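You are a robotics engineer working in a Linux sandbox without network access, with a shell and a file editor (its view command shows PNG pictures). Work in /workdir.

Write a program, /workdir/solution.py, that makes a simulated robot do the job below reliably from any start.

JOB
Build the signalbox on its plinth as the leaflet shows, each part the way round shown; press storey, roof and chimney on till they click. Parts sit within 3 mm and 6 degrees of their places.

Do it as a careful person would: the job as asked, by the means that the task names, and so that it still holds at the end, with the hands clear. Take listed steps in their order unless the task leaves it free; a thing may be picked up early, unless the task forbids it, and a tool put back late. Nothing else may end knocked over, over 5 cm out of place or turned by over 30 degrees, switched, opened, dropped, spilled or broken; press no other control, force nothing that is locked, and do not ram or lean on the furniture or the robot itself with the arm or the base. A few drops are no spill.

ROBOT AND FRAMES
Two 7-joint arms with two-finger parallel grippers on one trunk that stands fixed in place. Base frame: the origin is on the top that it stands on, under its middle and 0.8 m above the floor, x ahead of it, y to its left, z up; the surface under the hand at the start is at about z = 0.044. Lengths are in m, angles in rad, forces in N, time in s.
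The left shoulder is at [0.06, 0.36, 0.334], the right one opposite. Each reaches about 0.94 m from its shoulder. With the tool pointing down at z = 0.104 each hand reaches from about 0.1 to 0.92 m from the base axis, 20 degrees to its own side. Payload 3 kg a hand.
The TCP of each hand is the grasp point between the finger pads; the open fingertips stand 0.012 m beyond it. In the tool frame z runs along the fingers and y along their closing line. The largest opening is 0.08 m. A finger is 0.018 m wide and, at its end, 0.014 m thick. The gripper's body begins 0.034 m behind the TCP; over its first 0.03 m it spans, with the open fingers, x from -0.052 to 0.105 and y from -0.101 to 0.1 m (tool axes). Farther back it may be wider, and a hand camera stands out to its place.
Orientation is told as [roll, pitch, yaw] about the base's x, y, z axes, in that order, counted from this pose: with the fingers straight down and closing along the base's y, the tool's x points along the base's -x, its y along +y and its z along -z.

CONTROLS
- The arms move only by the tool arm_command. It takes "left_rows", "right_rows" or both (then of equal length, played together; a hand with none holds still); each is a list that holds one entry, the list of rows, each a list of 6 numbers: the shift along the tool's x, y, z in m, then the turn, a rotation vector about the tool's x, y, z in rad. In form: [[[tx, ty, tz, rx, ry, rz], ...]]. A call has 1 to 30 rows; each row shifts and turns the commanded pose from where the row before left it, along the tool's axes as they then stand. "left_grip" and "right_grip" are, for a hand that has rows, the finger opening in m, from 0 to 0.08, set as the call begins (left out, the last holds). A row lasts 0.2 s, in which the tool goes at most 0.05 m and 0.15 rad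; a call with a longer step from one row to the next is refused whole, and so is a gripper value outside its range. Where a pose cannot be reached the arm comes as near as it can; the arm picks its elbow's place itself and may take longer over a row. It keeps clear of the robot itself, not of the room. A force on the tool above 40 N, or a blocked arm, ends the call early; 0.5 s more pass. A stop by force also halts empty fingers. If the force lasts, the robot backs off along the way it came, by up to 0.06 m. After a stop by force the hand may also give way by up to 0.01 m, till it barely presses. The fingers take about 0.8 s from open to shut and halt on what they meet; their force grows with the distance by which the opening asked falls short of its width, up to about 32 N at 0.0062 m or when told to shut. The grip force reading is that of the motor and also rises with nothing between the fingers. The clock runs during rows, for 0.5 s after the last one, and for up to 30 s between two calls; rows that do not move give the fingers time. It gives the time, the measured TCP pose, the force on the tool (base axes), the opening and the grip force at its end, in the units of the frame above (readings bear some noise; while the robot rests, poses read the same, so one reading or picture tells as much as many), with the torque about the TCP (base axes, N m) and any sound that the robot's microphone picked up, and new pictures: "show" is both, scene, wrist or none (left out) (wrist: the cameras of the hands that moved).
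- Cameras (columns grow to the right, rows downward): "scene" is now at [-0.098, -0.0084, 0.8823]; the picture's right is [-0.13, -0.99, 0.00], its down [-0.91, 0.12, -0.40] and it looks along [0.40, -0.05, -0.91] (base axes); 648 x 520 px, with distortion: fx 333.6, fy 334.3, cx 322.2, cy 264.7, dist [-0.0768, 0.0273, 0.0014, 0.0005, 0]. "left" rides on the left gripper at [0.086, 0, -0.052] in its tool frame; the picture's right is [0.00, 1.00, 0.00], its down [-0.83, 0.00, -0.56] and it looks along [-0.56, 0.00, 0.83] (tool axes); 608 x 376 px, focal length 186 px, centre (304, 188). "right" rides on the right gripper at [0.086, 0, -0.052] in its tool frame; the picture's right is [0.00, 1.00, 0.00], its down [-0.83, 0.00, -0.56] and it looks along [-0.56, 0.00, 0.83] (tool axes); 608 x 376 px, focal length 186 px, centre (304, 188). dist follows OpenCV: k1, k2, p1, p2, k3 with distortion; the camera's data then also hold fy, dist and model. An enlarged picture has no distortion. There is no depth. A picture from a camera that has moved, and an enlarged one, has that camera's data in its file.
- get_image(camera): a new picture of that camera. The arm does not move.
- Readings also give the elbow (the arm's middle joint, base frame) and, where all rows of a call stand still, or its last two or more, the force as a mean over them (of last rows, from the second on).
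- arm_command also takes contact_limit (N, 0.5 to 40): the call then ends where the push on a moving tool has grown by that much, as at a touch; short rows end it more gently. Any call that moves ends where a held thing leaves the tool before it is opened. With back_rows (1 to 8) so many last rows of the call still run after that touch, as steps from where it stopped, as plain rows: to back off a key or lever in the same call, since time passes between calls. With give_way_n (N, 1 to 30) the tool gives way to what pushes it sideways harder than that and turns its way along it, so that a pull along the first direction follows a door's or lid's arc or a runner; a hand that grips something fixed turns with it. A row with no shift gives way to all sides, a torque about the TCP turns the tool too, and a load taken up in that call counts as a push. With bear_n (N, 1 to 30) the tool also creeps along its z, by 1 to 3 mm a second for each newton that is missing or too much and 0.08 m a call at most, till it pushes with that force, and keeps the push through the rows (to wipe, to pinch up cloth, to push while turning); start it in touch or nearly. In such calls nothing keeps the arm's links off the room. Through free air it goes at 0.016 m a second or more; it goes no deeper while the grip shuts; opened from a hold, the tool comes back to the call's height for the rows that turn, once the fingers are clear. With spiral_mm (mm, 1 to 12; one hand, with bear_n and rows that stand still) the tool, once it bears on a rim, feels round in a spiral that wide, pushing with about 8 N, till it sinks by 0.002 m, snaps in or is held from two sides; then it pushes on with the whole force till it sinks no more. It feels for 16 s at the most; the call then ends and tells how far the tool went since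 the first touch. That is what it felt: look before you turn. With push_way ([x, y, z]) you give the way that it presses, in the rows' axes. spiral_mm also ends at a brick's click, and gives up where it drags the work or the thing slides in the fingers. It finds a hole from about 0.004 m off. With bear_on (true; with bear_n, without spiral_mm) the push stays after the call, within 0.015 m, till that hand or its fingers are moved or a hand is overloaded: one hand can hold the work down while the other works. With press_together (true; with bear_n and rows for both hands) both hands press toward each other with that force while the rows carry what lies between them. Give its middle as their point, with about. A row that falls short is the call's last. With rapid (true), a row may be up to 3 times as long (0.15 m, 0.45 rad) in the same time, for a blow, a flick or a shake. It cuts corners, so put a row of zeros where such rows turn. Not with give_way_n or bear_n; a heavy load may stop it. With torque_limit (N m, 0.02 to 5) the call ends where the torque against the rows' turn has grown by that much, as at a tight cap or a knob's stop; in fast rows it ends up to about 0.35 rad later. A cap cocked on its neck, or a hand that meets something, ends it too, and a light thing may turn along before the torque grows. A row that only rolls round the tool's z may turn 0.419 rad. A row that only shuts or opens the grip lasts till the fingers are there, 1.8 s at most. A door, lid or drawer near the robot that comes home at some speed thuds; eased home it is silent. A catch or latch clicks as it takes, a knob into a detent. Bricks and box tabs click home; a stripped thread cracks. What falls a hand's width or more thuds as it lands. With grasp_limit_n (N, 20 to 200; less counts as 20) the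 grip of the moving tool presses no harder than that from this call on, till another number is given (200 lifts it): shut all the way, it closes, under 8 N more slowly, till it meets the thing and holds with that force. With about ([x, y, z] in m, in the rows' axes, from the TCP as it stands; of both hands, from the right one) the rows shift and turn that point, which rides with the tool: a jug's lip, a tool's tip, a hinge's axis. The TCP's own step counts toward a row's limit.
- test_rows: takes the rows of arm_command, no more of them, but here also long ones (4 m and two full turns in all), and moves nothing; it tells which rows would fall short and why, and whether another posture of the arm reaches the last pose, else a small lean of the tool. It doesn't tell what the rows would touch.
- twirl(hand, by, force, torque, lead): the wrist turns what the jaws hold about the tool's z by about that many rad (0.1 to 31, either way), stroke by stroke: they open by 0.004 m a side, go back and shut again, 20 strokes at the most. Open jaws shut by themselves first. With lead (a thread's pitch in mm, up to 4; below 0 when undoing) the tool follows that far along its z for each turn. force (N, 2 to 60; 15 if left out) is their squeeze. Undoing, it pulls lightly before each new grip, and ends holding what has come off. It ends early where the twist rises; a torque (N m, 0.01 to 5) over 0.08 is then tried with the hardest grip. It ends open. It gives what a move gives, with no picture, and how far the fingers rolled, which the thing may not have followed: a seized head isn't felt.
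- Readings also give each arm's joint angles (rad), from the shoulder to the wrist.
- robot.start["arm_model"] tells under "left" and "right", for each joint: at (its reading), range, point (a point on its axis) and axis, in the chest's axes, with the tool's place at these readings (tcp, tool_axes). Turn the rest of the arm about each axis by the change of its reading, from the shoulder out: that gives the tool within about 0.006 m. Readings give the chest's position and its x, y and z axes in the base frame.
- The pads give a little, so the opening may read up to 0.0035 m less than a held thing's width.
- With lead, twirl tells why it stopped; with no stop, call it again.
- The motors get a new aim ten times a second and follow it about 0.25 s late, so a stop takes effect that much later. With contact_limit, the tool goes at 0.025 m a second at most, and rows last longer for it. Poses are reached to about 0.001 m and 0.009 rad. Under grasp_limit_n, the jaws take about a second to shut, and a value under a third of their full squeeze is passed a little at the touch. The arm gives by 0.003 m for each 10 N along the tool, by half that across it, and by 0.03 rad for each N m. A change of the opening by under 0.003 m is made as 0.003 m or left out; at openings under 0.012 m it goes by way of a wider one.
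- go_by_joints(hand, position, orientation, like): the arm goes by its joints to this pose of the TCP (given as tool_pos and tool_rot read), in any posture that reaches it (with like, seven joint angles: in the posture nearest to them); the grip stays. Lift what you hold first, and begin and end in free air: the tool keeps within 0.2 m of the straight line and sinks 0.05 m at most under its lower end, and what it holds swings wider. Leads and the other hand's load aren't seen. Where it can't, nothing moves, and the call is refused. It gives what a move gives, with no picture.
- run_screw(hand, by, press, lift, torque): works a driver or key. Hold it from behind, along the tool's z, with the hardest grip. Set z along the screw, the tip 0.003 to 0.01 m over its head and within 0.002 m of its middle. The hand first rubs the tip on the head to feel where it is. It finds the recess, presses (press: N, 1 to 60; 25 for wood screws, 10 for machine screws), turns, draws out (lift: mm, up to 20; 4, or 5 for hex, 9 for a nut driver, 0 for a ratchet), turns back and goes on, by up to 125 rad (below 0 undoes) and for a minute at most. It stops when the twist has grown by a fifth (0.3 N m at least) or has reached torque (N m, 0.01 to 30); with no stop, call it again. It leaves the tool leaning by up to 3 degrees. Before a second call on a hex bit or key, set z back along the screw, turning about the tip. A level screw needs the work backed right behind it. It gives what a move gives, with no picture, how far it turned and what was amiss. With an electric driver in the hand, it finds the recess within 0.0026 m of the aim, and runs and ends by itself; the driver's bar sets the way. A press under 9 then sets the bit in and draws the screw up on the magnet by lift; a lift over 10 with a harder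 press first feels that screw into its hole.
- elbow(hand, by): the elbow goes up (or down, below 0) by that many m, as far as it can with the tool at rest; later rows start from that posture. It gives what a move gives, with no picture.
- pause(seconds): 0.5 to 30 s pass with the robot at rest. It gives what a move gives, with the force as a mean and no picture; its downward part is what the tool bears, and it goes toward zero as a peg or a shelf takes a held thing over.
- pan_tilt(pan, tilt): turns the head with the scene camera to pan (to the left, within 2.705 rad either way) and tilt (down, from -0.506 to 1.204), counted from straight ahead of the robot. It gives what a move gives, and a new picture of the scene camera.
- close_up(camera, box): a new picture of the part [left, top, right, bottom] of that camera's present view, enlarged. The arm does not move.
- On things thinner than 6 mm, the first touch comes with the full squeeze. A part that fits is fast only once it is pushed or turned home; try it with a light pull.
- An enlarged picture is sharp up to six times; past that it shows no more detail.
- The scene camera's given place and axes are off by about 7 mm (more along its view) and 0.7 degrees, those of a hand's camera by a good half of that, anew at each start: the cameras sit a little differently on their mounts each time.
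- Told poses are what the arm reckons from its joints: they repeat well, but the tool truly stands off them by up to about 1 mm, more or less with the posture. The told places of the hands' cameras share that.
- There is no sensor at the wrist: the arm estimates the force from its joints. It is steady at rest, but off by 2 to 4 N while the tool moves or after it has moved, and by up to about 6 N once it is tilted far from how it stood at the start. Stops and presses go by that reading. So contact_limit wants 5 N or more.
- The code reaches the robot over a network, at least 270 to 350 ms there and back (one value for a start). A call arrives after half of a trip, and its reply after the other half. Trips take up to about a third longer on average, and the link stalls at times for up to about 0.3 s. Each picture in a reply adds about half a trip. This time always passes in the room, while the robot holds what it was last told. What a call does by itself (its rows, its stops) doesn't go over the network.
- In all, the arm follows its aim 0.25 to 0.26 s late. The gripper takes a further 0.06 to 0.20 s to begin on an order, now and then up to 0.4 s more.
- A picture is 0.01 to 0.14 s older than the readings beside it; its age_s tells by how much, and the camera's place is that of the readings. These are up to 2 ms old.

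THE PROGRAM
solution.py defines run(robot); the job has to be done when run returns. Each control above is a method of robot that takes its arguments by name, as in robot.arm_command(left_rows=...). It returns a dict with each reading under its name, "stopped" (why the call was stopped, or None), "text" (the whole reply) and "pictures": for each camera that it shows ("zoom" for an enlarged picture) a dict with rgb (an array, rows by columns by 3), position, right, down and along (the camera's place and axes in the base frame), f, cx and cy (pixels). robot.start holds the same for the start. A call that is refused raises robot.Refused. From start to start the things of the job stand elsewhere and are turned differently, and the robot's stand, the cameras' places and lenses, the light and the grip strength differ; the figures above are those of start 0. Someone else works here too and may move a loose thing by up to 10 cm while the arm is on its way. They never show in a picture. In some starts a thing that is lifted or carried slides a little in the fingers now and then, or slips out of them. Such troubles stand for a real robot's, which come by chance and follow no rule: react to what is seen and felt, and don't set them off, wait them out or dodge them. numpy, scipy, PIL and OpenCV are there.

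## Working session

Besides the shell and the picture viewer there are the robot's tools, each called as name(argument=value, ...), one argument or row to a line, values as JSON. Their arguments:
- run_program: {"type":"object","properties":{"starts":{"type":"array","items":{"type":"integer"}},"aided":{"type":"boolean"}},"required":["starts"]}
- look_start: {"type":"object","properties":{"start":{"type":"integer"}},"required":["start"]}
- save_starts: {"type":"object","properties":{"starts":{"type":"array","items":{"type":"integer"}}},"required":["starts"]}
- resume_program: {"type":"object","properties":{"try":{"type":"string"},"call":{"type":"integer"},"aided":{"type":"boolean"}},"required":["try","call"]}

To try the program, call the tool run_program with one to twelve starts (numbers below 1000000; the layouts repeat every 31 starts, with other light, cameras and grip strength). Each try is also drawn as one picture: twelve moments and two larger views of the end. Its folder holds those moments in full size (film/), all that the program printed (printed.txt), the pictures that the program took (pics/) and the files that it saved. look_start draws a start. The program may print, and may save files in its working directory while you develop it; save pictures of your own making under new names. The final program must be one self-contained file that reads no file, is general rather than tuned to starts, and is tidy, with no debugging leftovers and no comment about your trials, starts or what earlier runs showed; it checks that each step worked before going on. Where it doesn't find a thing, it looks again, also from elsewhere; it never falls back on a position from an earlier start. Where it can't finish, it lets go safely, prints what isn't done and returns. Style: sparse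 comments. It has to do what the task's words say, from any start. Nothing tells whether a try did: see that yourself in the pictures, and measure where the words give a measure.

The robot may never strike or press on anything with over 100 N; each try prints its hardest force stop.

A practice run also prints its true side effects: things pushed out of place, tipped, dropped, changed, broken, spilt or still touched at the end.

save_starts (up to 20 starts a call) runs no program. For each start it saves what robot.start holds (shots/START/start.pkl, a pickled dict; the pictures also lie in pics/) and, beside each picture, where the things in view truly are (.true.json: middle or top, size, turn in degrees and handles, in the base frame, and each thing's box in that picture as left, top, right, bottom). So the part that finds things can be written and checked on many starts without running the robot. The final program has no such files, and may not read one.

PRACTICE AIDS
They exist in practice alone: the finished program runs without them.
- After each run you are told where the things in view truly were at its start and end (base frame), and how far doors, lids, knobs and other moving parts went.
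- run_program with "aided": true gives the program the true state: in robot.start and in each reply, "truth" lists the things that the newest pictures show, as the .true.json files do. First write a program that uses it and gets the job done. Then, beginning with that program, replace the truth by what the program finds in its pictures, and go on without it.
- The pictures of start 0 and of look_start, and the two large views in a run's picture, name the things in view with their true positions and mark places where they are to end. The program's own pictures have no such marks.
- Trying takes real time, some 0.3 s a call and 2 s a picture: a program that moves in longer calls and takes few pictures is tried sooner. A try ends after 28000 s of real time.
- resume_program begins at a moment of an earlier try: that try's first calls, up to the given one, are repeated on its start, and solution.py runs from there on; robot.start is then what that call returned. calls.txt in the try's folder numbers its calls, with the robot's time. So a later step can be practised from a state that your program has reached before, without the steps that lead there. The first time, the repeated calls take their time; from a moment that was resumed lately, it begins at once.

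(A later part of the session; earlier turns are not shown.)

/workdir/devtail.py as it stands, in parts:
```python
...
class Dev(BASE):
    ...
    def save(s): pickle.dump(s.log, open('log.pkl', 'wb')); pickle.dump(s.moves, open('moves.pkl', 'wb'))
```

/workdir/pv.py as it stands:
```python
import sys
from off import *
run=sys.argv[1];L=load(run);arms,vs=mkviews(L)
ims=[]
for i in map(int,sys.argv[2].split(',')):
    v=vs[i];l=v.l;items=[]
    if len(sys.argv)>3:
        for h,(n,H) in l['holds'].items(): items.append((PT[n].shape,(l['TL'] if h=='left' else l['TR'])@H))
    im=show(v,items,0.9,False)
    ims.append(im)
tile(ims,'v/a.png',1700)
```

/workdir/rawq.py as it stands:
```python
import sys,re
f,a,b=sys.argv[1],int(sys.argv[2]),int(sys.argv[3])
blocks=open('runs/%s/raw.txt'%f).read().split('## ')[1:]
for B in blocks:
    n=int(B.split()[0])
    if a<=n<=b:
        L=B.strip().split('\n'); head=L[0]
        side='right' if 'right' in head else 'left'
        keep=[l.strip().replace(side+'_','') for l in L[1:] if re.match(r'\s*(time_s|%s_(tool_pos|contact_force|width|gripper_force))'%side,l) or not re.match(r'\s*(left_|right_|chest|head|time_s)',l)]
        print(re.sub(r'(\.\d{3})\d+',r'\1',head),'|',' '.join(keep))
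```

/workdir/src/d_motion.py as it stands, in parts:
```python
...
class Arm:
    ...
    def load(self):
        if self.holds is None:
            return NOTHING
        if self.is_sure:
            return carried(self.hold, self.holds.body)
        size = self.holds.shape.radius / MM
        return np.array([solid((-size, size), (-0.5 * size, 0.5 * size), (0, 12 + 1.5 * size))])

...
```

```bash
cd /workdir && cat src/c_vision.py
```

```text
# ---------------------------------------------------------------- pictures

CAMERA = shift(0.0864, 0, -0.052) @ rot_y(-34.23 * DEG) @ rot_z(np.pi / 2)
FOCAL, FRAME = 186.2, np.array([608, 376])


def blur(image, sigma):
    return cv2.GaussianBlur(image, (0, 0), sigma)


def ramp(value, middle, span):
    return np.clip((value - middle) / span, -1, 1)


def box_depths(eye, rays, boxes):
    """How far along each ray the nearest box begins."""
    nearest = np.full(len(rays), np.inf, np.float32)
    for c, R, h in zip(*split(np.asarray(boxes))):
        start, rate = ((eye - c) @ R).astype(np.float32), (R.T @ rays.T).astype(np.float32) + np.float32(1e-9)
        middle, spread = -start[:, None] / rate, h[:, None].astype(np.float32) / np.abs(rate)
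        enter, leave = (middle - spread).max(0), (middle + spread).min(0)
        nearest = np.where((enter < leave) & (enter > 0.012), np.minimum(nearest, enter), nearest)
    return nearest


class View:
    """A picture of a hand's camera. Its screen holds the depth of known things that may hide a part."""

    def __init__(self, picture, arm, hands):
        self.arm, self.hands, self.rgb = arm, hands, picture['rgb']
        self.told = np.eye(4)
        self.told[:3, :3] = Rotation.from_matrix(np.c_[picture['right'], picture['down'], picture['along']]).as_matrix()
        self.told[:3, 3] = picture['position']
        self.f, self.middle = picture['f'], np.array([picture['cx'], picture['cy']]) - 0.5
        self.size = np.array(self.rgb.shape[1::-1])
        self.drift = np.eye(4)
        self.screen = np.full(self.size[::-1] // 4 + 1, np.inf, np.float32)
        self.levels = {}

    @property
    def camera(self):
        return self.drift @ self.told @ self.arm.mount_error

    def behind(self, boxes):
        view = copy.copy(self)
        v, u = np.indices(self.screen.shape).reshape(2, -1) * 4 + 1.5
        rays = np.c_[(np.c_[u, v] - self.middle) / self.f, np.ones(len(u))] @ self.camera[:3, :3].T
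        depth = box_depths(self.camera[:3, 3], rays, np.vstack([self.hands, boxes]))
        view.screen = cv2.erode(np.minimum(depth, 9).reshape(self.screen.shape), np.ones((3, 3))) + 2 * MM
        return view

    def project(self, points):
        p = apply(inv(self.camera), points)
        return p[..., :2] / np.maximum(p[..., 2:], 1e-3) * self.f + self.middle, p[..., 2]

    def shows(self, points):
        uv, depth = self.project(points)
        u, v = np.clip(uv, 0, self.size - 1).astype(int).T // 4
        return (uv > 3).all(1) & (uv < self.size - 4).all(1) & (depth > 0.02) & (depth < self.screen[v, u])

    def tone(self, level=0):
        """Colour values in which steps of brightness and of hue count alike."""
        if ('tone', level) not in self.levels:
            root = np.sqrt(self.shrunk(level) / 255 + 0.01)
            grey = root.mean(2, keepdims=True)
            self.levels['tone', level] = blur(grey + 2 * (root - grey), 0.8)
        return self.levels['tone', level]

    def shrunk(self, level):
        return cv2.resize(self.rgb.astype(np.float32), None, fx=0.5 ** level, fy=0.5 ** level, interpolation=cv2.INTER_AREA)

    def evidence(self, level):
        """Eight maps of edges by direction, then one map for each colour, all from -127 to 127."""
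        if level not in self.levels:
            maps = self._edge_maps(level) + self._colour_maps(level)
            self.levels[level] = (127 * np.array(maps)).astype(np.int8)
        return self.levels[level]

    def _gradients(self, level):
        gx, gy = (cv2.Sobel(self.tone(level), cv2.CV_32F, k, 1 - k) / 8 for k in (1, 0))
        return (gx * gx).mean(2), (gx * gy).mean(2), (gy * gy).mean(2)

    def _edge_maps(self, level):
        xx, xy, yy = self._gradients(level)
        across, strength = 0.5 * np.arctan2(2 * xy, xx - yy), np.sqrt(np.hypot(2 * xy, xx - yy))
        dx, dy = ((1e4 * strength * f(across)).astype(np.int16) for f in (np.cos, np.sin))
        weight = (cv2.Canny(dx, dy, 30, 30, L2gradient=True) > 0) * np.clip((strength - 0.003) / 0.012, 0, 1)
        maps = []
        for k in range(8):
            aligned = np.maximum(-np.cos(2 * across - k * np.pi / 4) - 0.55, 0) / 0.45
            near = np.minimum(3.8 * blur((weight * aligned).astype(np.float32), 1.5), 1)
            maps.append(near - blur(near, 6))
        return maps

    def _colour_maps(self, level):
        r, g, b = np.log(blur(self.shrunk(level), 0.7) / self.arm.white + 8).transpose(2, 0, 1)
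        red, warm, light = r - g, g - b, (r + g + b) / 3
        off_wood = np.abs(red - 0.45 * warm)
        grain = blur(np.abs(light - blur(light, 2.5)), 2)
        dark = 0.5 * (blur(light, 12) + np.log(np.median(self.rgb) + 8)) - light
        return [ramp(0.25 * warm - red, 0.13, 0.09), ramp(red - 0.45 * warm, 0.13, 0.12),
                np.minimum(ramp(dark, 0.4, 0.3), ramp(-off_wood, -0.22, 0.1)),
                np.minimum(ramp(-np.hypot(red, warm + 0.05), -0.17, 0.07), ramp(grain, 0.017, 0.012)),
                0.5 * np.minimum(ramp(-np.abs(warm - 0.24), -0.19, 0.06), ramp(-off_wood, -0.13, 0.07)),
                0.5 * np.minimum(ramp(warm, 0.22, 0.12), ramp(-off_wood, -0.18, 0.08)),
                cv2.resize(self.busy(), light.shape[::-1], interpolation=cv2.INTER_AREA)]

    def busy(self):
        """Where edges of more than one direction lie close together, from -1 to 1."""
        if 'busy' not in self.levels:
            xx, xy, yy = (blur(product, 4) for product in self._gradients(0))
            weaker = np.sqrt(np.maximum(xx + yy - np.hypot(2 * xy, xx - yy), 1e-9) / 2)
            self.levels['busy'] = ramp(weaker - np.percentile(weaker, 30), 0.005, 0.004)
        return self.levels['busy']


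def white_of(views):
    """The colour of the commonest near-grey surface."""
    pixels = np.vstack([view.shrunk(2).reshape(-1, 3) for view in views])
    pixels = np.log(pixels[(pixels.min(1) > 50) & (pixels.max(1) < 245)])
    tint = pixels - pixels.mean(1, keepdims=True)
    tint = tint[np.abs(tint).max(1) < 0.2]
    coolness = tint[:, 2] - tint[:, 0]
    return np.exp(np.median(tint[coolness > np.percentile(coolness, 60)], axis=0)).astype(np.float32)


# ---------------------------------------------------------------- matching shapes to pictures

def likeness(shape, poses, views, tolerance, count):
    """How well each pose of the shape agrees with the pictures' edges and colours, from about 0 to 1."""
    edges, spots = shape.points[:min(count, 400)], shape.spots[:count // 2]
    n = len(edges)
    samples = np.c_[np.vstack([edges, spots]), np.ones(n + len(spots))].T.astype(np.float32)
    runs = shape.runs[:n].T.astype(np.float32)
    total, seen = np.zeros((2, len(poses), 2))
    centres = poses[:, :3, :3] @ shape.centre + poses[:, :3, 3]
    for view in views:
        uv, depth = view.project(centres)
        slack = (shape.radius * view.f / np.maximum(depth, 0.05))[:, None]
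        near = np.flatnonzero((depth > 0.03) & (uv > -slack / 2).all(1) & (uv < view.size + slack / 2).all(1))
        if not len(near):
            continue
        level = int(np.clip(np.round(np.log2(tolerance * view.f / np.median(depth[near]) / 2.2)), 0, 3))
        maps, scale = view.evidence(level), 0.5 ** level
        for batch in np.array_split(near, 1 + len(near) * count // 60000):
            M = (inv(view.camera) @ poses[batch])[:, :3].astype(np.float32)
            outlook = ((-(M[:, None, :, 3] @ M[:, :, :3])[:, 0] - shape.centre) @ OUTLOOKS.T).argmax(1)
            x, y, z = (M.transpose(1, 0, 2).reshape(-1, 4) @ samples).reshape(3, len(batch), -1)
            dx, dy, dz = (M[:, :, :3].transpose(1, 0, 2).reshape(-1, 3) @ runs).reshape(3, len(batch), -1)
            x, y = x / z, y / z
            u, v = (np.clip(w * np.float32(view.f) + np.float32(m + 0.5), 0, s - 1)
                    for w, m, s in zip((x, y), view.middle, view.size))
            shown = np.hstack([shape.edge_shows[outlook, :n], shape.spot_shows[outlook, :len(spots)]])
            shown &= (u > 0) & (v > 0) & (u < view.size[0] - 1) & (v < view.size[1] - 1)
            shown &= z < view.screen[v.astype(np.int32) >> 2, u.astype(np.int32) >> 2]
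            kind = np.empty(u.shape, np.int32)
            kind[:, :n] = (np.arctan2(dy - y[:, :n] * dz, dx - x[:, :n] * dz) * np.float32(8 / np.pi) + 8.5).astype(np.int32) & 7
            kind[:, n:] = 8 + shape.spot_colours[:len(spots)]
            value = maps[kind, (v * scale).astype(np.int32), (u * scale).astype(np.int32)] * shown
            total[batch] += np.c_[value[:, :n].sum(1), value[:, n:].sum(1)]
            seen[batch] += np.c_[shown[:, :n].sum(1), shown[:, n:].sum(1)]
    return total / 127 / (seen + (0.4 * n, 0.4 * len(spots) + 0.1)) @ (1.0, 0.4)


def jostle(shape, poses, spread, copies, random):
    """Copies of the poses, shifted and turned about the shape's middle at random; the first stays as it is."""
    steps = random.normal(size=(len(poses), copies, 6)) * spread * random.uniform(0.3, 1.3, (len(poses), copies, 1))
    steps *= random.random(steps.shape) < 0.6
    steps[:, 0] = 0
    out = np.repeat(poses[:, None], copies, axis=1)
    centres = out[..., :3, :3] @ shape.centre + out[..., :3, 3]
    out[..., :3, :3] = Rotation.from_rotvec(steps[..., 3:].reshape(-1, 3)).as_matrix().reshape(-1, copies, 3, 3) @ out[..., :3, :3]
    out[..., :3, 3] = centres + steps[..., :3] - out[..., :3, :3] @ shape.centre
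    return out


def distinct(shape, poses, scores, count, apart):
    """Which poses are the best, leaving out any that lies close to a better one."""
    order = np.argsort(-scores)[:60 * count]
    marks = poses[order, :3] @ np.c_[shape.centre + 0.6 * shape.radius * np.eye(3), np.ones(3)].T
    kept = []
    while len(order) and len(kept) < count:
        kept.append(order[0])
        far = np.linalg.norm(marks - marks[0], axis=1).max(1) > apart
        order, marks = order[far], marks[far]
    return kept


def climb(shape, poses, views, tolerances, random, count=120, copies=40, unlikely=lambda poses: 0):
    """Improve each pose by random steps at ever finer tolerance; the best come first."""
    for tolerance in tolerances:
        spread = tolerance * np.repeat([0.8, 1.5 / shape.radius], 3)
        trials = jostle(shape, poses, spread, copies, random)
        flat = trials.reshape(-1, 4, 4)
        scores = (likeness(shape, flat, views, tolerance, count) - unlikely(flat)).reshape(len(poses), copies)
        poses, scores = trials[np.arange(len(poses)), scores.argmax(1)], scores.max(1)
    order = np.argsort(-scores)
    return poses[order], scores[order]


def edge_offsets(view, points, runs, span):
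    """Edges of the picture across each model edge: their offsets in pixels, their weights, and the way across."""
    uv = view.project(points)[0]
    along = unit(view.project(points + 1e-4 * runs)[0] - uv)
    across = np.c_[-along[:, 1], along[:, 0]]
    steps = np.arange(-span - 2, span + 3.0)
    grid = (uv[:, None, None] + steps[:, None, None] * across[:, None, None]
            + np.linspace(-3, 3, 5)[:, None] * along[:, None, None]).reshape(len(uv), -1, 2).astype(np.float32)
    profile = cv2.remap(view.tone(), grid[..., 0], grid[..., 1], cv2.INTER_LINEAR, borderMode=cv2.BORDER_REPLICATE)
    profile = profile.reshape(len(uv), len(steps), 5, 3).mean(2)
    slope = np.linalg.norm(profile[:, 2:] - profile[:, :-2], axis=2)
    a, b, c = slope[:, :-2], slope[:, 1:-1], slope[:, 2:]
    offsets = steps[2:-2] + np.clip(0.5 * (a - c) / np.minimum(a - 2 * b + c, -1e-9), -0.5, 0.5)
    weights = ((b >= a) & (b > c)) * np.clip((b - 0.012) / 0.04, 0, 1) * b / (slope.max(1, keepdims=True) + 1e-6)
    return offsets, weights, across


def within(millimetres, degrees):
    """The firmness (inverse covariance) of a pose that is known that well."""
    return np.diag(np.r_[np.ones(3) * millimetres * MM, np.ones(3) * degrees * DEG] ** -2.0)


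Fit = collections.namedtuple('Fit', 'pose firmness share seen')


def fit(shape, T, views, spans=(1.5, 1.0, 0.6, 0.5), prior=None):
    """Pull the shape's edges onto the pictures' edges. The prior is a pose and its firmness."""
    home, hold = prior or (T, within(30, 30))
    firmness, share, seen = hold, 0.0, 0
    for span in spans:
        rows = []
        for view in views:
            eye = view.camera[:3, 3]
            points = apply(T, shape.points)
            shown = view.shows(points) & shape.edges_seen(apply(inv(T), eye))
            if shown.sum() < 4:
                continue
            points = points[shown]
            local = apply(inv(view.camera), points)
            pixels = max(2.0, span * MM * view.f / np.median(local[:, 2]))
            offsets, weights, across = edge_offsets(view, points, shape.runs[shown] @ T[:3, :3].T, int(1.5 * pixels))
            pull = np.c_[across, -(across * local[:, :2]).sum(1) / local[:, 2]] * view.f / local[:, 2:] @ view.camera[:3, :3].T
            rows.append((np.c_[pull, np.cross(points - T[:3, 3], pull)], offsets, weights, pixels / 2.5))
        if not rows:
            break
        step, strayed = np.zeros(6), offset(home, T)
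        for width in (1.5, 1.2, 1, 1):
            firmness, push, matched = hold.copy(), -hold @ strayed, []
            for J, offsets, weights, sigma in rows:
                belief = weights * np.exp(-0.5 * ((offsets - (J @ step)[:, None]) / (width * sigma)) ** 2)
                matched.append(belief.sum(1) / (belief.sum(1) + 0.25))
                aim = (belief * offsets).sum(1) / (belief.sum(1) + 1e-9)
                weighted = J.T * matched[-1] / (2 * sigma) ** 2
                firmness, push = firmness + weighted @ J, push + weighted @ aim
            step = np.linalg.solve(firmness, push)
        T, matched = nudge(T, step), np.concatenate(matched)
        share, seen = (matched > 0.45).mean(), len(matched)
    return Fit(T, firmness, share, seen)


def resting(shape, turn):
    """The shape turned so, with its middle over the origin and its lowest point on it."""
    middle = apply(turn, shape.centre)
    return shift(-middle[0], -middle[1], -apply(turn, shape.corners)[:, 2].min()) @ turn


def is_steady(shape, turn):
    """Whether the shape stands safely on a level top when it is turned so."""
    corners = apply(resting(shape, turn), shape.corners)
    foot = corners[corners[:, 2] < 0.0012, :2]
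    return len(foot) > 2 and np.ptp(foot, axis=0).min() > 0.25 * corners[:, 2].max() and (foot.min(0) < 0.002).all() and (foot.max(0) > -0.002).all()


def sweep(part, rests, places, views, scene, random, count=6):
    """The likeliest poses of a part that rests at one of the places in the scene, with their scores."""
    def unlikely(poses):
        clear = separation(carried(poses, part.body), scene, 0.015)
        return 15 * np.maximum(np.abs(clear) - 0.003, 0) if len(scene) else 0

    shape = part.shape
    middles = places[:, :3, 3] + (0, 0, 0.015)
    total, seen = np.zeros((2, len(places)))
    for view in views:
        uv, depth = view.project(middles)
        shown = view.shows(middles)
        if shown.any():
            sigma = 0.2 * shape.radius * view.f / np.median(depth[shown])
            u, v = (uv[shown] / 2).astype(int).T
            hue, busy = (blur(np.maximum(view.evidence(1)[8 + k], 0) / np.float32(127), sigma)[v, u] for k in (part.colour, BUSY))
            total[shown] += np.sqrt((hue + 0.02) * busy)
            seen[shown] += 1
    stances = np.array([rot_z(yaw) @ resting(shape, rest) for rest in rests
                        for yaw in np.arange(0, 2 * np.pi / (part.turns if rest[2, 2] == 1 else 1), 0.009 / shape.radius)])
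    places = places[np.argsort(-total / (seen + 0.5))[:min(1000, 300000 // len(stances))]]
    poses = (places[:, None] @ stances).reshape(-1, 4, 4)
    coarse = min(0.005, 0.12 * shape.radius)
    poses = poses[np.argsort(-likeness(shape, poses, views, coarse, 40))[:4000]]
    scores = likeness(shape, poses, views, coarse, 160) - unlikely(poses)
    for kept, tolerances, samples in ((50, [coarse] * 6, 100), (2 * count, [coarse] * 4 + [coarse / 2] * 6, 200)):
        poses = poses[distinct(shape, poses, scores, kept, 0.3 * shape.radius)]
        poses, scores = climb(shape, poses, views, tolerances, random, samples, 30, unlikely)
    best = distinct(shape, poses, scores, count, 0.3 * shape.radius)
    return poses[best], scores[best]


class Sighting:
    """A part's pose as each of several pictures shows it alone."""

    def __init__(self, part, T, views, tolerances, random):
        self.pose, self.home, self.hold, self.rows = T, T, within(100, 100), []
        wobble = inv(within(0.4, 0.08))
        if part.turns > 4:
            wobble[3:, 3:] += np.outer(T[:3, 2], T[:3, 2])
        shares, scores = [], []
        for view in views:
            found = fit(part.shape, climb(part.shape, np.array([T] * 3), [view], tolerances, random, 200, 30)[0][0], [view])
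            seen = min(part.copies(found.pose), key=lambda copy: gap(copy, T)[1])
            self.rows.append((view.arm, view.told, inv(view.camera) @ seen, inv(inv(found.firmness) + wobble) * found.share ** 2))
            shares.append(found.share)
            scores.append(likeness(part.shape, seen[None], [view], 0.8 * MM, 400)[0])
        self.shares, self.scores = np.array(shares), np.array(scores)
        self.trust = np.ones(len(views))

    def merit(self):
        return (self.scores + 0.5 * self.shares).mean()


def reconcile(sightings, arms):
    """Find how the cameras sit on their mounts, and the sighted poses, so that all pictures agree."""
    slots = np.eye(6 * (len(arms) + len(sightings))).reshape(len(arms) + len(sightings), 6, -1)
    for leeway in (3000, 300, 60, 20, 20, 20):
        rows = [(J, -offset(np.eye(4), arm.mount_error), within(5, 0.5)) for arm, J in zip(arms, slots)]
        for sighting, J in zip(sightings, slots[len(arms):]):
            rows.append((J, offset(sighting.pose, sighting.home), sighting.hold))
            for k, (arm, told, local, W) in enumerate(sighting.rows):
                camera = told @ arm.mount_error
                R, error = camera[:3, :3], offset(sighting.pose, camera @ local)
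                mount = np.block([[R, R @ np.cross(local[:3, 3], np.eye(3))], [np.zeros((3, 3)), R]])
                sighting.trust[k] = 1 / (1 + error @ W @ error / leeway)
                rows.append((J - mount @ slots[arms.index(arm)], error, sighting.trust[k] * W))
        steps = np.linalg.solve(sum(J.T @ W @ J for J, _, W in rows), sum(J.T @ W @ e for J, e, W in rows)).reshape(-1, 6)
        for arm, step in zip(arms, steps):
            arm.mount_error = arm.mount_error @ pose(step[:3], step[3:])
        for sighting, step in zip(sightings, steps[len(arms):]):
            sighting.pose = nudge(sighting.pose, step)
```

```bash
cd /workdir && for s in 125; do grep -v -E 'steady|  at|lower|survey|calibrate' runs/024_start$s/notes.txt | cut -c1-210 | tail -90; done
```

```text
[50 102s p21] ===== long blind wall
[58 134s p23] examine long blind wall 0.94 [1.   0.96] [0.5  0.39]
[58 134s p23] found long blind wall [496.3 209.4  13.8] [ -0.1   0.2 -89.8] off truth [-0.7 -0.7 -0.2] [0.11 0.96]
[59 134s p24] review window wall 0.88
[59 134s p24] review short blind wall 0.94
[59 134s p24] grasp left 0.9 way 0 merit 0.9 onward 1.0 seat [-14.3   0.   39.5] [  0.   0. 180.]
[62 144s p25] before grasp 0.96 256 [-0.02  0.16  0.43 -0.27 -0.22  0.07]
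[64 149s p25] gripped 3.3 4.0 [-1.2  0.1  0.1]
[85 190s p27] TROUBLE test drop long blind wall [0.48 0.12 0.12]
[91 202s p30] search long blind wall [[0.52 0.16 0.02]
 [0.51 0.16 0.06]] [0.42 0.32] [497.3 162.9  42.8] [-133.9    0.7  -87.9]
[95 216s p32] examine long blind wall 0.87 [1.   0.99] [0.36 0.38]
[95 216s p32] found long blind wall [498.1 164.9  34.8] [-122.3    0.   -90.2] off truth [-0.5 -0.2 -0.2] [0.9  0.97]
[96 216s p33] review window wall 0.89
[96 216s p33] review short blind wall 0.96
[96 216s p33] grasp left 0.01 way 3 merit 0.51 onward 0.36 meeting [-28.7   0.   -4.5] [180.   0.   0.]
[96 216s p33] grasp left 0.01 way 3 merit 0.51 onward 0.36 meeting [28.7  0.  -4.5] [180.   0. 180.]
[101 242s p34] before grasp 1.0 137 [ 0.39  0.33 -0.06  0.11  0.08  0.1 ]
[103 246s p34] gripped 5.3 4.0 [0.3 1.5 6.6]
[105 249s p34] deliver meeting 0.2 [   6.  -132.7  267.2] [ 62.4 -50.9  78.6]
[121 275s p36] gauge 0.97 352 [ 0.05  0.44 -0.68 -0.07 -0.25 -0.06] [1.01 0.85 0.82 0.83]
[123 283s p36] gripped 3.5 4.0 [ 0.2  0.2 -1.7]
[126 287s p36] stop stopped in row 4 (left hand): the arm was blocked ['the left forearm leant on something, up to 49 N']
[127 287s p37] gauge 1.0 164 [-0.18  0.16  0.45 -0.01 -1.07 -0.  ] [0.99 0.67 0.69 0.68]
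[127 287s p37] deliver seat 0.33 [ 0. 26.  0.] [  0.   0. 180.]
[128 292s p37] stop stopped (left hand): the arm was blocked ['the left forearm leant on something, up to 13 N']
[129 294s p37] stop None ['the left forearm leant on something, up to 6 N']
[144 356s p37] stop None ['left hand out of reach, approached as far as the arm can: row 5 (row 5: the arm would meet the other arm; short by 0.008 m and 0.017 rad)']
[145 358s p37] stop None ['left hand out of reach, approached as far as the arm can: row 1 (row 1: the arm would meet the other arm; short by 0.017 m and 0.052 rad)']
[150 364s p39] gauge 0.96 300 [-0.63  0.03 -1.59  0.01  1.14  0.06] [0.97 0.91 0.91 0.91]
[153 366s p41] gauge 0.93 294 [ 0.34 -0.25  0.45 -0.07 -0.33 -0.01] [0.92 0.86 0.86 0.86]
[161 381s p43] misfit 0.91 334 [0.49 0.   0.12] [0.75 0.75 0.75 0.71 0.47 0.45]
[161 381s p43] ===== short blind wall
[170 397s p45] examine short blind wall 0.95 [1. 1.] [0.48 0.42]
[170 397s p45] found short blind wall [405.9 209.6  14.2] [ 0.2 -0.  90.1] off truth [-1.  -0.4  0.2] [0.94 0.95]
[171 397s p46] review door wall 0.84
[171 397s p46] grasp left 0.1 way 0 merit 0.63 onward 0.24 seat [-16.9   0.   61.7] [  0.  45. 180.]
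[174 406s p47] before grasp 1.0 270 [-0.07  0.17  0.07  0.03  0.24 -0.23]
[176 411s p47] gripped 3.3 4.0 [ 0.  -1.6 -0.1]
[180 416s p47] stop None ['heard: thud']
[180 416s p47] TROUBLE test drop short blind wall [0.41 0.13 0.18]
[186 429s p50] search short blind wall [[0.44 0.12 0.02]
 [0.44 0.12 0.04]
 [0.42 0.12 0.05]] [0.63 0.47 0.46] [450.   94.9  27.2] [  99.7   -1.4 -155.1]
[190 442s p52] examine short blind wall 0.92 [0.98 0.93] [0.44 0.43]
[190 442s p52] found short blind wall [425.2 147.5  17.7] [ -80.2   -4.4 -155.3] off truth [-0.  -0.2 -0.2] [0.8  0.79]
[191 442s p53] review window wall 0.84
[191 442s p53] review door wall 0.89
[191 442s p53] drag left 0.01 0.01 [0. 0. 1.] [-23.45   8.66   0.  ] [438.  120.8  43.6] [ 0.   0.  92.2]
[206 493s p55] examine short blind wall 0.91 [1.   0.97] [0.41 0.43]
[206 493s p55] found short blind wall [425.5 147.6  17.5] [ -80.3   -4.5 -155.3] off truth [ 0.2 -0.1 -0.4] [0.61 0.86]
[207 493s p56] review window wall 0.85
[207 493s p56] review door wall 0.82
[207 493s p56] drag left 0.01 0.01 [0. 0. 1.] [-23.45   8.67   0.  ] [438.2 120.9  43.4] [ 0.   0.  92.2]
[219 544s p58] examine short blind wall 0.91 [1.   0.96] [0.41 0.42]
[219 544s p58] found short blind wall [425.5 147.5  17.6] [ -80.2   -4.5 -155.2] off truth [ 0.3 -0.2 -0.3] [0.62 0.87]
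[220 544s p59] review window wall 0.82
[220 544s p59] review door wall 0.81
[220 544s p59] drag left 0.01 0.01 [0. 0. 1.] [-23.46   8.64   0.  ] [438.3 120.8  43.5] [ 0.   0.  92.3]
[232 594s p61] examine short blind wall 0.91 [0.99 0.97] [0.42 0.43]
[232 594s p61] found short blind wall [425.4 147.6  17.5] [ -80.2   -4.4 -155.2] off truth [ 0.2 -0.1 -0.4] [0.71 0.86]
[233 594s p62] review window wall 0.82
[233 594s p62] review door wall 0.81
[233 594s p62] drag left 0.01 0.01 [0. 0. 1.] [-23.46   8.64   0.  ] [438.2 120.9  43.4] [ 0.   0.  92.3]
[245 645s p64] examine short blind wall 0.91 [1.   0.96] [0.41 0.44]
[245 645s p64] found short blind wall [450.9  94.3  27.8] [-99.9   4.4  24.7] off truth [ 0.1 -0.  -0.3] [0.73 0.91]
[246 645s p65] review window wall 0.83
[246 645s p65] review door wall 0.81
[246 645s p65] drag left 0.01 0.01 [0. 0. 1.] [-51.6   19.05   0.  ] [438.1 121.   43.5] [ 0.   0.  92.2]
[258 703s p67] examine short blind wall 0.49 [0.41 0.73] [0.11 0.3 ]
[264 719s p70] search short blind wall [[0.44 0.12 0.02]] [0.65] [450.9  94.7  28.7] [-102.     5.1   25.9]
[268 737s p72] examine short blind wall 0.92 [0.98 0.95] [0.44 0.43]
[268 737s p72] found short blind wall [425.4 147.4  17.6] [ -80.2   -4.5 -155.2] off truth [ 0.1 -0.3 -0.3] [0.88 0.84]
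[269 737s p73] review window wall 0.83
[269 737s p73] review door wall 0.89
[269 737s p73] drag left 0.01 0.01 [0. 0. 1.] [-23.46   8.63   0.  ] [438.1 120.7  43.5] [ 0.   0.  92.3]
[281 786s p75] examine short blind wall 0.91 [0.99 0.96] [0.4  0.44]
[281 786s p75] found short blind wall [450.6  94.2  27.8] [-99.8   4.5  24.7] off truth [-0.1 -0.1 -0.3] [0.7  0.92]
[282 786s p76] review window wall 0.83
[282 786s p76] review door wall 0.82
[282 786s p76] drag left 0.01 0.01 [0. 0. 1.] [-51.59  19.07   0.  ] [437.9 120.9  43.5] [ 0.   0.  92.2]
[294 844s p78] examine short blind wall 0.63 [0.6  0.89] [0.16 0.36]
[294 844s p78] found short blind wall [406.9 118.3  29.1] [-104.2  -12.4  -67.5] off truth [-3.6  7.  -1.1] [0.05 0.99]
[295 844s p79] review window wall 0.87
[295 844s p79] review door wall 0.87
[295 844s p79] drag left 0.02 0.01 [0. 0. 1.] [-90.    -0.05   0.  ] [434.4 128.   47.8] [  0.   0. -90.]
```

```bash
cd /workdir && python3 rawq.py 024_start125 192 202 | cut -c1-260; python3 pv.py 024_start125 50,51,25,26
```

```text
192 arm_command {'left_rows': 1, 'left_grip': 0.0}  | time_s: 463.6 tool_pos: [0.3266, 0.0666, 0.1563] contact_force: [1.6, 0.5, 0.8] width: 0.0 gripper_force: 31.5 left joints allow a turn about the tool's z of: [4.712, -2.094] stops so far: 2
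193 go_by_joints {'hand': 'left', 'position': [0.336, 0.064, 0.142]}  | time_s: 466.8 tool_pos: [0.3363, 0.0643, 0.1421] contact_force: [-1.9, 0.2, 1.3] width: 0.0 gripper_force: 30.8 stops so far: 2
194 go_by_joints {'hand': 'left', 'position': [0.362, 0.085, 0.119]}  | time_s: 468.8 tool_pos: [0.3622, 0.0849, 0.1198] contact_force: [-1.5, -0.6, 0.5] width: 0.0 gripper_force: 30.9 stops so far: 2
195 go_by_joints {'hand': 'left', 'position': [0.383, 0.101, 0.113]}  | time_s: 470.4 tool_pos: [0.3838, 0.102, 0.1143] contact_force: [-1.7, -1.1, 0.4] width: 0.0 gripper_force: 31.1 stops so far: 2
196 go_by_joints {'hand': 'left', 'position': [0.409, 0.120, 0.116]}  | time_s: 471.9 tool_pos: [0.4098, 0.1209, 0.1169] contact_force: [-2.8, -0.7, 0.3] width: 0.0 gripper_force: 31.5 stops so far: 2
197 go_by_joints {'hand': 'left', 'position': [0.437, 0.120, 0.088]}  | time_s: 473.2 tool_pos: [0.4379, 0.1211, 0.0887] contact_force: [-2.3, -0.3, 0.6] width: 0.0 gripper_force: 31.0 stops so far: 2
198 arm_command {'left_rows': 8, 'contact_limit': 8}  | time_s: 475.7 tool_pos: [0.4384, 0.1212, 0.0485] contact_force: [-0.2, 0.1, 1.0] width: 0.0 gripper_force: 31.0 left joints allow a turn about the tool's z of: [6.283, -0.698] stops so far: 2
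199 arm_command {'left_rows': 4, 'bear_n': 4, 'push_way': [0.0, 0.0, 1.0]}  | time_s: 477.3 tool_pos: [0.4381, 0.1212, 0.0464] contact_force: [-1.4, -0.4, 1.2] width: 0.0 gripper_force: 30.5 left joints allow a turn about the tool's z of: [6.283, -0.698] stops
200 arm_command {'left_rows': 5, 'bear_n': 4, 'push_way': [0.001, 0.003, 0.999]}  | time_s: 479.1 tool_pos: [0.4145, 0.1296, 0.0437] contact_force: [-0.4, -1.4, -0.9] width: 0.0 gripper_force: 31.1 left joints allow a turn about the tool's z of: [6.283, -0.698
201 arm_command {'left_rows': 8}  | time_s: 481.5 tool_pos: [0.4145, 0.1299, 0.0882] contact_force: [0.0, -1.1, -1.5] width: 0.0 gripper_force: 31.3 left joints allow a turn about the tool's z of: [5.934, -0.698] stops so far: 2
202 go_by_joints {'hand': 'left', 'position': [0.385, 0.129, 0.116]}  | time_s: 483.6 tool_pos: [0.3857, 0.1299, 0.1164] contact_force: [-0.4, -0.7, -0.3] width: 0.0 gripper_force: 30.9 stops so far: 2
```

View /workdir/v/a.png

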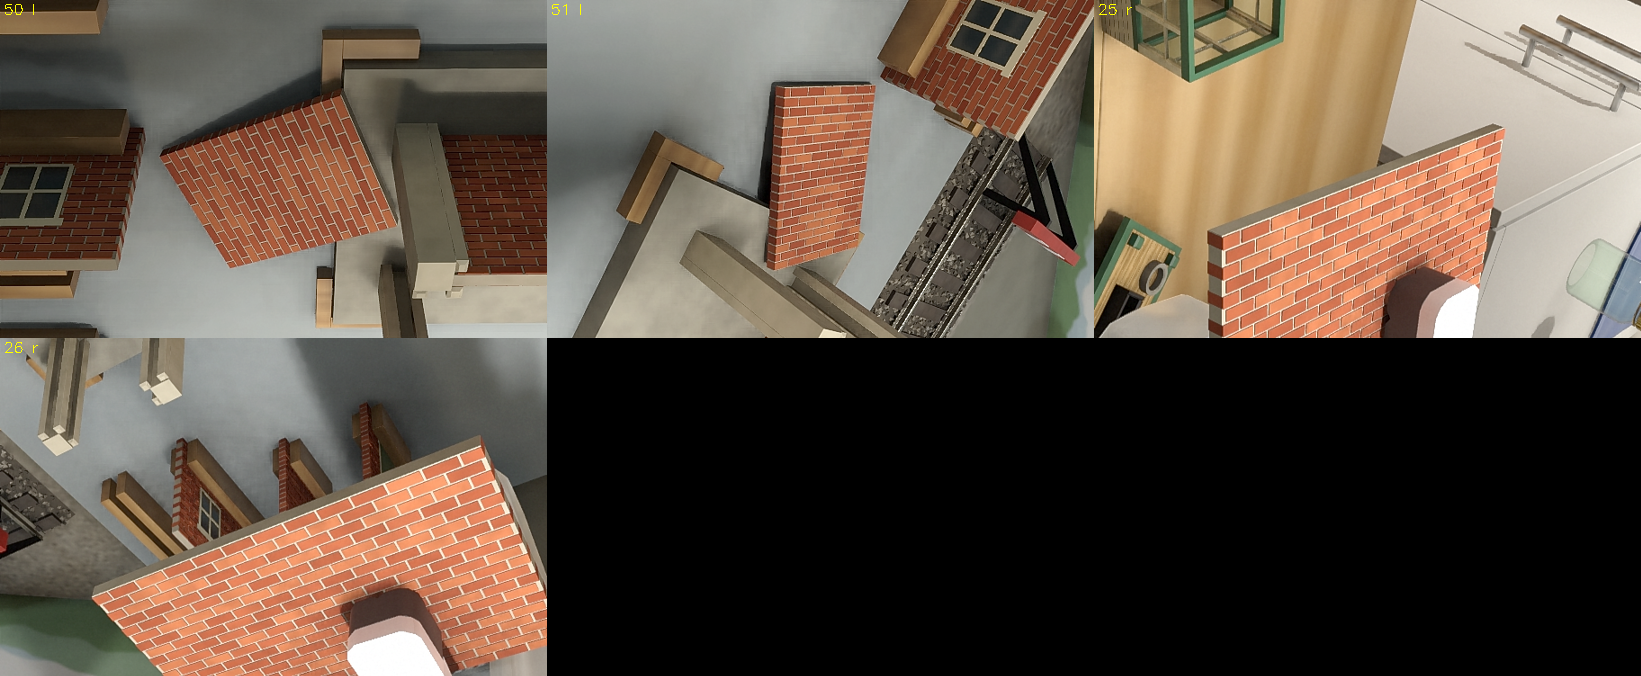

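```bash
cd /workdir && for s in 141 154; do echo == $s; grep -v -E 'steady|  at|lower|survey|calibrate' runs/024_start$s/notes.txt | cut -c1-210 | head -24; done; python3 - <<'E'
import pickle
for s in (141,154):
    L=pickle.load(open(f'/workdir/runs/024_start{s}/log.pkl','rb')); print(s,len(L),[ (i,l['tag'][:6]) for i,l in enumerate(L)][22:36])
E
```

```text
== 141
[52 112s p21] ===== long blind wall
[59 142s p23] examine long blind wall 0.95 [0.96 0.98] [0.51 0.41]
[59 142s p23] found long blind wall [448.7 310.8  14.3] [  0.3   0.3 -90.1] off truth [1.6 0.6 0.3] [0.22 0.49]
[60 142s p24] review window wall 0.81
[60 142s p24] review short blind wall 0.96
[60 142s p24] grasp left 0.9 way 0 merit 0.9 onward 1.0 seat [-14.3   0.   39.5] [  0.   0. 180.]
[64 154s p25] before grasp 0.94 262 [-0.95  0.18  0.01 -0.18  0.14 -0.04]
[66 159s p25] gripped 3.5 4.0 [0.8 0.2 0.7]
[84 195s p27] TROUBLE test drop long blind wall [0.42 0.2  0.15]
[90 208s p30] search long blind wall [[0.46 0.19 0.02]
 [0.45 0.17 0.01]] [0.59 0.42] [429.2 186.7  26.5] [-100.2    0.1  -74.8]
[97 232s p32] examine long blind wall 0.82 [0.91 0.86] [0.37 0.39]
[97 232s p32] found long blind wall [429.3 185.7  26.3] [-101.2    3.   -74.5] off truth [0.6 0.8 0.5] [0.93 0.87]
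[98 232s p33] review window wall 0.87
[98 232s p33] review storey 0.58
[98 232s p33] TROUBLE the long blind wall lies where no hand can take it
[102 261s p35] examine long blind wall 0.85 [0.96 0.87] [0.4  0.39]
[102 261s p35] found long blind wall [430.  185.8  26.3] [-100.9    3.1  -74.6] off truth [1.3 0.9 0.7] [0.88 0.86]
[103 261s p36] review window wall 0.88
[103 261s p36] review storey 0.62
[103 261s p36] TROUBLE the long blind wall lies where no hand can take it
[107 288s p38] examine long blind wall 0.85 [0.99 0.88] [0.38 0.39]
[107 288s p38] found long blind wall [429.9 186.   26.1] [-100.8    3.   -74.6] off truth [1.2 1.1 0.5] [0.96 0.84]
[108 288s p39] review window wall 0.87
== 154
[50 109s p21] ===== long blind wall
[58 143s p23] examine long blind wall 0.89 [1.   0.95] [0.43 0.38]
[58 143s p23] found long blind wall [497.9 260.7  14. ] [-0.1 -0.2 90.3] off truth [0.8 0.6 0. ] [0.16 0.98]
[59 143s p24] review window wall 0.83
[59 143s p24] review short blind wall 0.92
[59 143s p24] grasp left 0.9 way 0 merit 0.9 onward 1.0 seat [-14.3   0.   39.5] [  0.   0. 180.]
[63 155s p25] before grasp 0.97 205 [-0.21  0.    0.42  0.08 -0.17 -0.03]
[65 159s p25] gripped 3.5 4.0 [-2.6  0.8  0.3]
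[83 197s p27] TROUBLE test drop long blind wall [0.48 0.16 0.19]
[89 209s p30] search long blind wall [[0.52 0.14 0.02]
 [0.51 0.12 0.02]
 [0.51 0.14 0.04]] [0.58 0.39 0.37] [493.3 137.7  16.5] [-87.7   0.3 -82.4]
[94 229s p32] examine long blind wall 0.88 [0.97 0.99] [0.4  0.37]
[94 229s p32] found long blind wall [492.8 137.5  15.9] [-89.7   0.1 -82.6] off truth [0.6 0.4 0. ] [0.86 0.97]
[95 229s p33] review window wall 0.85
[95 229s p33] TROUBLE the long blind wall lies where no hand can take it
[99 252s p35] examine long blind wall 0.88 [0.94 0.96] [0.4  0.41]
[99 252s p35] found long blind wall [552.2 145.3  16.3] [-90.4  -0.1  97.4] off truth [0.5 0.5 0.1] [0.81 0.96]
[100 252s p36] review window wall 0.85
[100 252s p36] review storey 0.69
[100 252s p36] TROUBLE the long blind wall lies where no hand can take it
[104 273s p38] examine long blind wall 0.88 [0.96 0.94] [0.41 0.39]
[104 273s p38] found long blind wall [552.2 145.2  16.3] [-90.4  -0.1  97.4] off truth [0.5 0.3 0.1] [0.95 0.81]
[105 273s p39] TROUBLE the long blind wall lies where no hand can take it
141 54 [(22, 'long b'), (23, 'long b'), (24, 'long b'), (25, 'bottom'), (26, 'bottom'), (27, 'long b'), (28, 'long b'), (29, 'long b'), (30, 'long b'), (31, 'long b'), (32, 'long b'), (33, 'long b'), (34, 'long b'), (35, 'long b')]
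154 54 [(22, 'long b'), (23, 'long b'), (24, 'long b'), (25, 'bottom'), (26, 'bottom'), (27, 'long b'), (28, 'long b'), (29, 'long b'), (30, 'long b'), (31, 'long b'), (32, 'long b'), (33, 'long b'), (34, 'long b'), (35, 'long b')]
```

```bash
cd /workdir && grep -l . runs/0{17,18,19,20,21,22,23}_*/notes.txt | while read f; do n=$(grep -c 'slipped out' $f); m=$(grep -c -E 'shifted in|has slid|askew' $f); echo "$f drops $n shifts $m last $(tail -1 $f | cut -c1-60)"; done; grep -h 'slipped out' runs/0{1,2}*/notes.txt | cut -c1-100
```

```text
runs/017_start36/notes.txt drops 0 shifts 0 last [368 838s p87] TROUBLE the right arm refused its way
runs/017_start38/notes.txt drops 0 shifts 0 last [280 630s p69] TROUBLE the right arm refused its way
runs/017_start40/notes.txt drops 0 shifts 0 last [636 1359s p160] TROUBLE no hand can push on the stairs
runs/019_start33/notes.txt drops 0 shifts 1 last [155 332s p48] misfit 1.0 253 [ 0.37  0.02 -0.17 -0.06  0.13
runs/019_start40/notes.txt drops 0 shifts 0 last [242 781s p63] TROUBLE the fingers met something on the way 
runs/020_start36/notes.txt drops 0 shifts 0 last [841 2008s p209] TROUBLE no hand can push on the stairs
runs/020_start38/notes.txt drops 0 shifts 1 last [362 825s p87] found heater [ 256.9 -309.9   14.5] [-0.   0.
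runs/020_start39/notes.txt drops 0 shifts 0 last [870 2051s p204] TROUBLE no hand can push on the stairs
runs/020_start41/notes.txt drops 0 shifts 0 last [420 983s p97] TROUBLE the left arm did not get through
runs/020_start45/notes.txt drops 0 shifts 0 last [870 2023s p220] TROUBLE no hand can push on the stairs
runs/020_start46/notes.txt drops 0 shifts 0 last [603 1499s p152] deliver seat 0.57 [ 73.7 -32.7   3.8] [-6.7
runs/020_start51/notes.txt drops 0 shifts 0 last [819 1832s p199] TROUBLE no hand can push on the stairs
runs/020_start61/notes.txt drops 0 shifts 0 last [815 1923s p211] TROUBLE no hand can push on the stairs
runs/022_start36/notes.txt drops 0 shifts 0 last [526 1192s p1] misfit 0.94 552 [ 0.34  0.46  0.03  0.04 -0.1
runs/023_start100/notes.txt drops 0 shifts 0 last [547 1114s p132] misfit 0.96 672 [ 0.35  0.49  0.01  0.22 -0
runs/023_start103/notes.txt drops 1 shifts 1 last [513 1208s p145] TROUBLE the lever frame lies where no hand 
runs/023_start108/notes.txt drops 1 shifts 0 last [645 1373s p150] misfit 0.95 552 [ 0.38  0.27 -0.09  0.01 -0
runs/023_start110/notes.txt drops 0 shifts 0 last [442 923s p125] TROUBLE no free way for the right arm
runs/023_start112/notes.txt drops 0 shifts 0 last [503 1029s p128] misfit 0.98 551 [ 0.36  0.4  -0.05 -0.05 -0
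runs/023_start96/notes.txt drops 0 shifts 0 last [482 993s p125] misfit 0.94 668 [ 0.26  0.38  0.14  0.21 -0.
[350 765s p96] TROUBLE the lever frame slipped out of the fingers
[479 1038s p120] TROUBLE the chimney slipped out of the fingers
```

```bash
cd /workdir && python3 pv.py 024_start141 27,28,31 && cp v/a.png v/b.png && python3 pv.py 024_start154 27,28,31 && python3 -c "
from PIL import Image
a,b=Image.open('v/b.png'),Image.open('v/a.png'); c=Image.new('RGB',(max(a.width,b.width),a.height+b.height)); c.paste(a,(0,0)); c.paste(b,(0,a.height)); c.save('v/a.png')"; cat t12.py t13.py dbg.py off.py | cut -c1-220
```

```text
from off import *
import re
def state(run,n):
    L=load(run);l=[x for x in L if x['n']<=n][-1]
    for k,(T,f) in l['poses'].items(): PT[k].pose,PT[k].fitted=T,f
    B.racks=l['racks']
    blk=[b for b in open(f'runs/{run}/raw.txt').read().split('## ')[1:] if int(b.split()[0])==n][0]
    for a in B.arms:
        a.q=np.array(eval(re.search(a.name+r'_joint angles: (\[.*?\])',blk).group(1)));a.tool=a.kin.forward(a.q)[0];a.width=float(re.search(a.name+r'_width: ([\d.]+)',blk).group(1))
    return l,blk
if __name__=='__main__':
    l,blk=state('023_start110',426);a=B.right;print(a.q,a.link_margins(a.q,B.scene()))
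    balls=a.kin.balls(a.q)[0];D=point_distance(balls,B.scene())-a.kin.ball_size[:,None]
    for i in range(4,len(balls)): print(i,np.round(balls[i],3),D[i].argmin(),round(D[i].min(),3))
    print({k:v for k,v in l['truth'].items() if 'leaf' in k or 'digg' in k or 'exc' in k})
    for run,n in (('023_start108',349),('023_start108',350),('023_start103',300),('023_start103',302),('023_start103',305),('023_start103',330)):
        try: l,blk=state(run,n)
        except IndexError: continue
        print(run,n,blk.split('\n')[0][:50],B.left.link_margins(B.left.q,B.scene()))
        bl,br=B.left.kin.balls(B.left.q)[0],B.right.kin.balls(B.right.q)[0];s=B.left.kin.ball_size
        D=np.linalg.norm(bl[:,None]-br,axis=2)-s[:,None]-s;print('   ',np.unravel_index(D.argmin(),D.shape),D.min())
from dbg import *
B.note=lambda *w: print(*[desc(x) if getattr(x,'shape',0)==(4,4) else np.round(x,3) if not isinstance(x,str) else x for x in w])
for s,n in ((17,'chimney'),(1,'lever frame')):
    p=setup(s,n);B.appraise(p);t=time.process_time();print(s,n,desc(p.pose));d=B.choose_drag(p);print(time.process_time()-t, d and np.round(d.posture,2))
from off import *
def setup(s,name):
    layout(s)
    for p in B.parts:
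        if p.name==name: return p
        p.pose=B.seat_of(p)
def table(p,G,T,play,n=6):
    rows=[]
    for c,Tc in enumerate(p.copies(T)[:4]):
        tools=Tc@G.tool;ok=tools[:,2,2]<0.1;room=np.full(len(ok),-1.)
        room[ok]=hand_room(tools[ok],opened(G.width[ok],play),B.scene(p));v=np.minimum(room/.003,1)*G.merit+np.minimum(room,0)*100
        lead={G.family[k]:k for k in np.argsort(v)};ks=sorted(lead.values(),key=lambda k:-v[k])[:n]
        ms=[a.reach(tools[ks],B.scene(p),True)[1] for a in B.arms]
        for i,k in enumerate(ks): rows.append((v[k],'  c%d tcp %s z %s x %s w %.0f merit %.2f room %.1f L %.2f R %.2f'%(c,np.round(G.tool[k][:3,3]*1e3),np.round(tools[k][:3,2],2),np.round(tools[k][:3,0],1),G.width[k]*1e3
    for r in sorted(rows)[::-1][:n]: print(r[1])
def topview(s,name,out):
    p=setup(s,name);im=np.full((560,1000,3),255,np.uint8)
    for boxes,col in ((B.ground()[1:],(200,200,200)),(B.things(p),(0,0,0)),(ROBOT_BOXES,(255,0,0)),(p.boxes(),(0,0,255))):
        for c,R,h in zip(*split(boxes)):
            P=c+np.array(list(itertools.product((-1,1),repeat=3)))*h@R.T
            cv2.polylines(im,[cv2.convexHull(np.c_[500-P[:,1]*1e3,560-P[:,0]*1e3].astype(np.int32))],True,col)
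    cv2.putText(im,'%d %s'%(s,name),(5,20),0,0.7,(0,0,255));return cv2.resize(im,None,fx=.7,fy=.7,interpolation=cv2.INTER_AREA)
from dev import *
import time,types
exec(open('/workdir/src/d_motion.py').read());exec(open('/workdir/src/f_bench.py').read());exec(open('/workdir/src/g_grasp.py').read());exec(open('/workdir/src/h_plan.py').read());exec(open('/workdir/src/i_build.py').rea
class FakeArm:
    def __init__(s,**k): s.__dict__.update(k)
def mkviews(L,final=True):
    arms={n:FakeArm(name=n,mount_error=np.eye(4),white=np.ones(3,np.float32)) for n in('left','right')}
    vs=[]
    for i,l in enumerate(L):
        a=arms[l['cam']];a.mount_error=l['mount'];a.white=l['white']
        v=View(l['pic'],a,l['hands']);v.tag=l['tag'];v.id=i;v.l=l;vs.append(v)
    return arms,vs
def show(v,items,scale=1.5,crop=True,gain=1.3):
    o=types.SimpleNamespace(rgb=v.rgb,T=v.camera,proj=lambda P:v.project(P)[0])
    im=draw(o,items,scale,crop,gain).copy()
    if im.size: cv2.putText(im,'%d %s'%(v.id,v.arm.name[0]),(3,14),0,0.5,(0,255,255))
    return im
rng=np.random.default_rng(0)
import glob
RUNS=[os.path.basename(r) for r in sorted(glob.glob('/workdir/runs/012_*'))]
B=Builder(types.SimpleNamespace(start=pickle.load(open('/workdir/shots/0/start.pkl','rb'))))
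for a in B.arms: a.q=PARKED;a.tool=a.kin.forward(PARKED)[0]
PT=B.named
NAMES={'plinth': 'stone plinth', 'floor': 'plank floor', 'heater': 'black model heater', 'storey': 'glazed storey', 'roof': 'slate roof', 'chimney': 'brick chimney', 'stairs': 'green staircase'}
def desc(T): return '%s %s'%(np.round(T[:3,3]*1e3,1),np.round(Rotation.from_matrix(T[:3,:3]).as_euler('xyz',True),2))
def tr(L,n): return L[-1]['truth'].get(NAMES.get(n,n))
def prep(run):
    L=load(run);arms,vs=mkviews(L);cal=pickle.load(open('/workdir/cal.pkl','rb'))
    B.plinth.pose=L[-1]['poses']['plinth'][0]
    if run in cal:
        for n,a in arms.items(): a.mount_error=cal[run][0][n]
        B.plinth.pose=cal[run][1]
    for p in B.parts: p.pose=None
    return L,vs
def err(p,T,t):
    d=np.linalg.norm(apply(T,p.shape.centre)-t['centre'])*1e3
    per=360/p.turns;y=(heading(T)/DEG-t['yaw']+per/2)%per-per/2
    return d,y,np.arccos(np.clip(T[2,2],-1,1))/DEG-t['tilt']
def truepose(p,L,views):
    t=tr(L,p.name);c=t['centre'];G=[]
    if t['tilt']>60:
        for r in TOPPLED[:4]:
            for y in np.arange(24)*np.pi/12: G.append(shift(*c)@rot_z(y)@r@shift(*-p.shape.centre))
    else:
        a=t['tilt']*DEG
        for y in np.arange(12)*np.pi/6: G.append(shift(*c)@pose(turn=(a*np.cos(y),a*np.sin(y),0))@rot_z(t['yaw']*DEG)@shift(*-p.shape.centre))
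    G=np.array(G);P,s=climb(p.shape,G,views,[.003]*3,rng,150,20)
    P,s=climb(p.shape,P[:5],views,[.003]*3+[.0015]*5,rng,300)
    return fit(p.shape,P[0],views).pose
def layout(s):
    t=truth(s);w=t['long blind wall']['centre'];K=shift(w[0]-.0678,w[1]-.1797,.024)@rot_z(-np.pi/2);B.plinth.pose=K
    for p in B.parts:
        d=t.get(NAMES.get(p.name,p.name));p.fitted=False;p.stays=[];p.patience=0.6
        if d is None: p.pose=shift(.16,.12,0);continue
        y,a=d['yaw']*DEG,d['tilt']*DEG
        if p.name=='chimney': R=rot_z(y)@rot_y(-a)
        elif d['tilt']>60: R=rot_z(y)@(rot_x(a) if p.name=='lever frame' else rot_y(a))
        else:
            k=apply(inv(K),d['centre']);R=(rot_y(-a) if k[1]+.222<k[0]+.251 else rot_x(-a))@rot_z(y)
        p.pose=shift(*d['centre'])@R@shift(*-p.shape.centre)
    B.racks=np.array([solid(np.multiply((-1,1),w.body[0,12]/MM),(side*2.5,side*8),(0,15),w.pose) for w in B.parts[:4] for side in (1,-1)])
```

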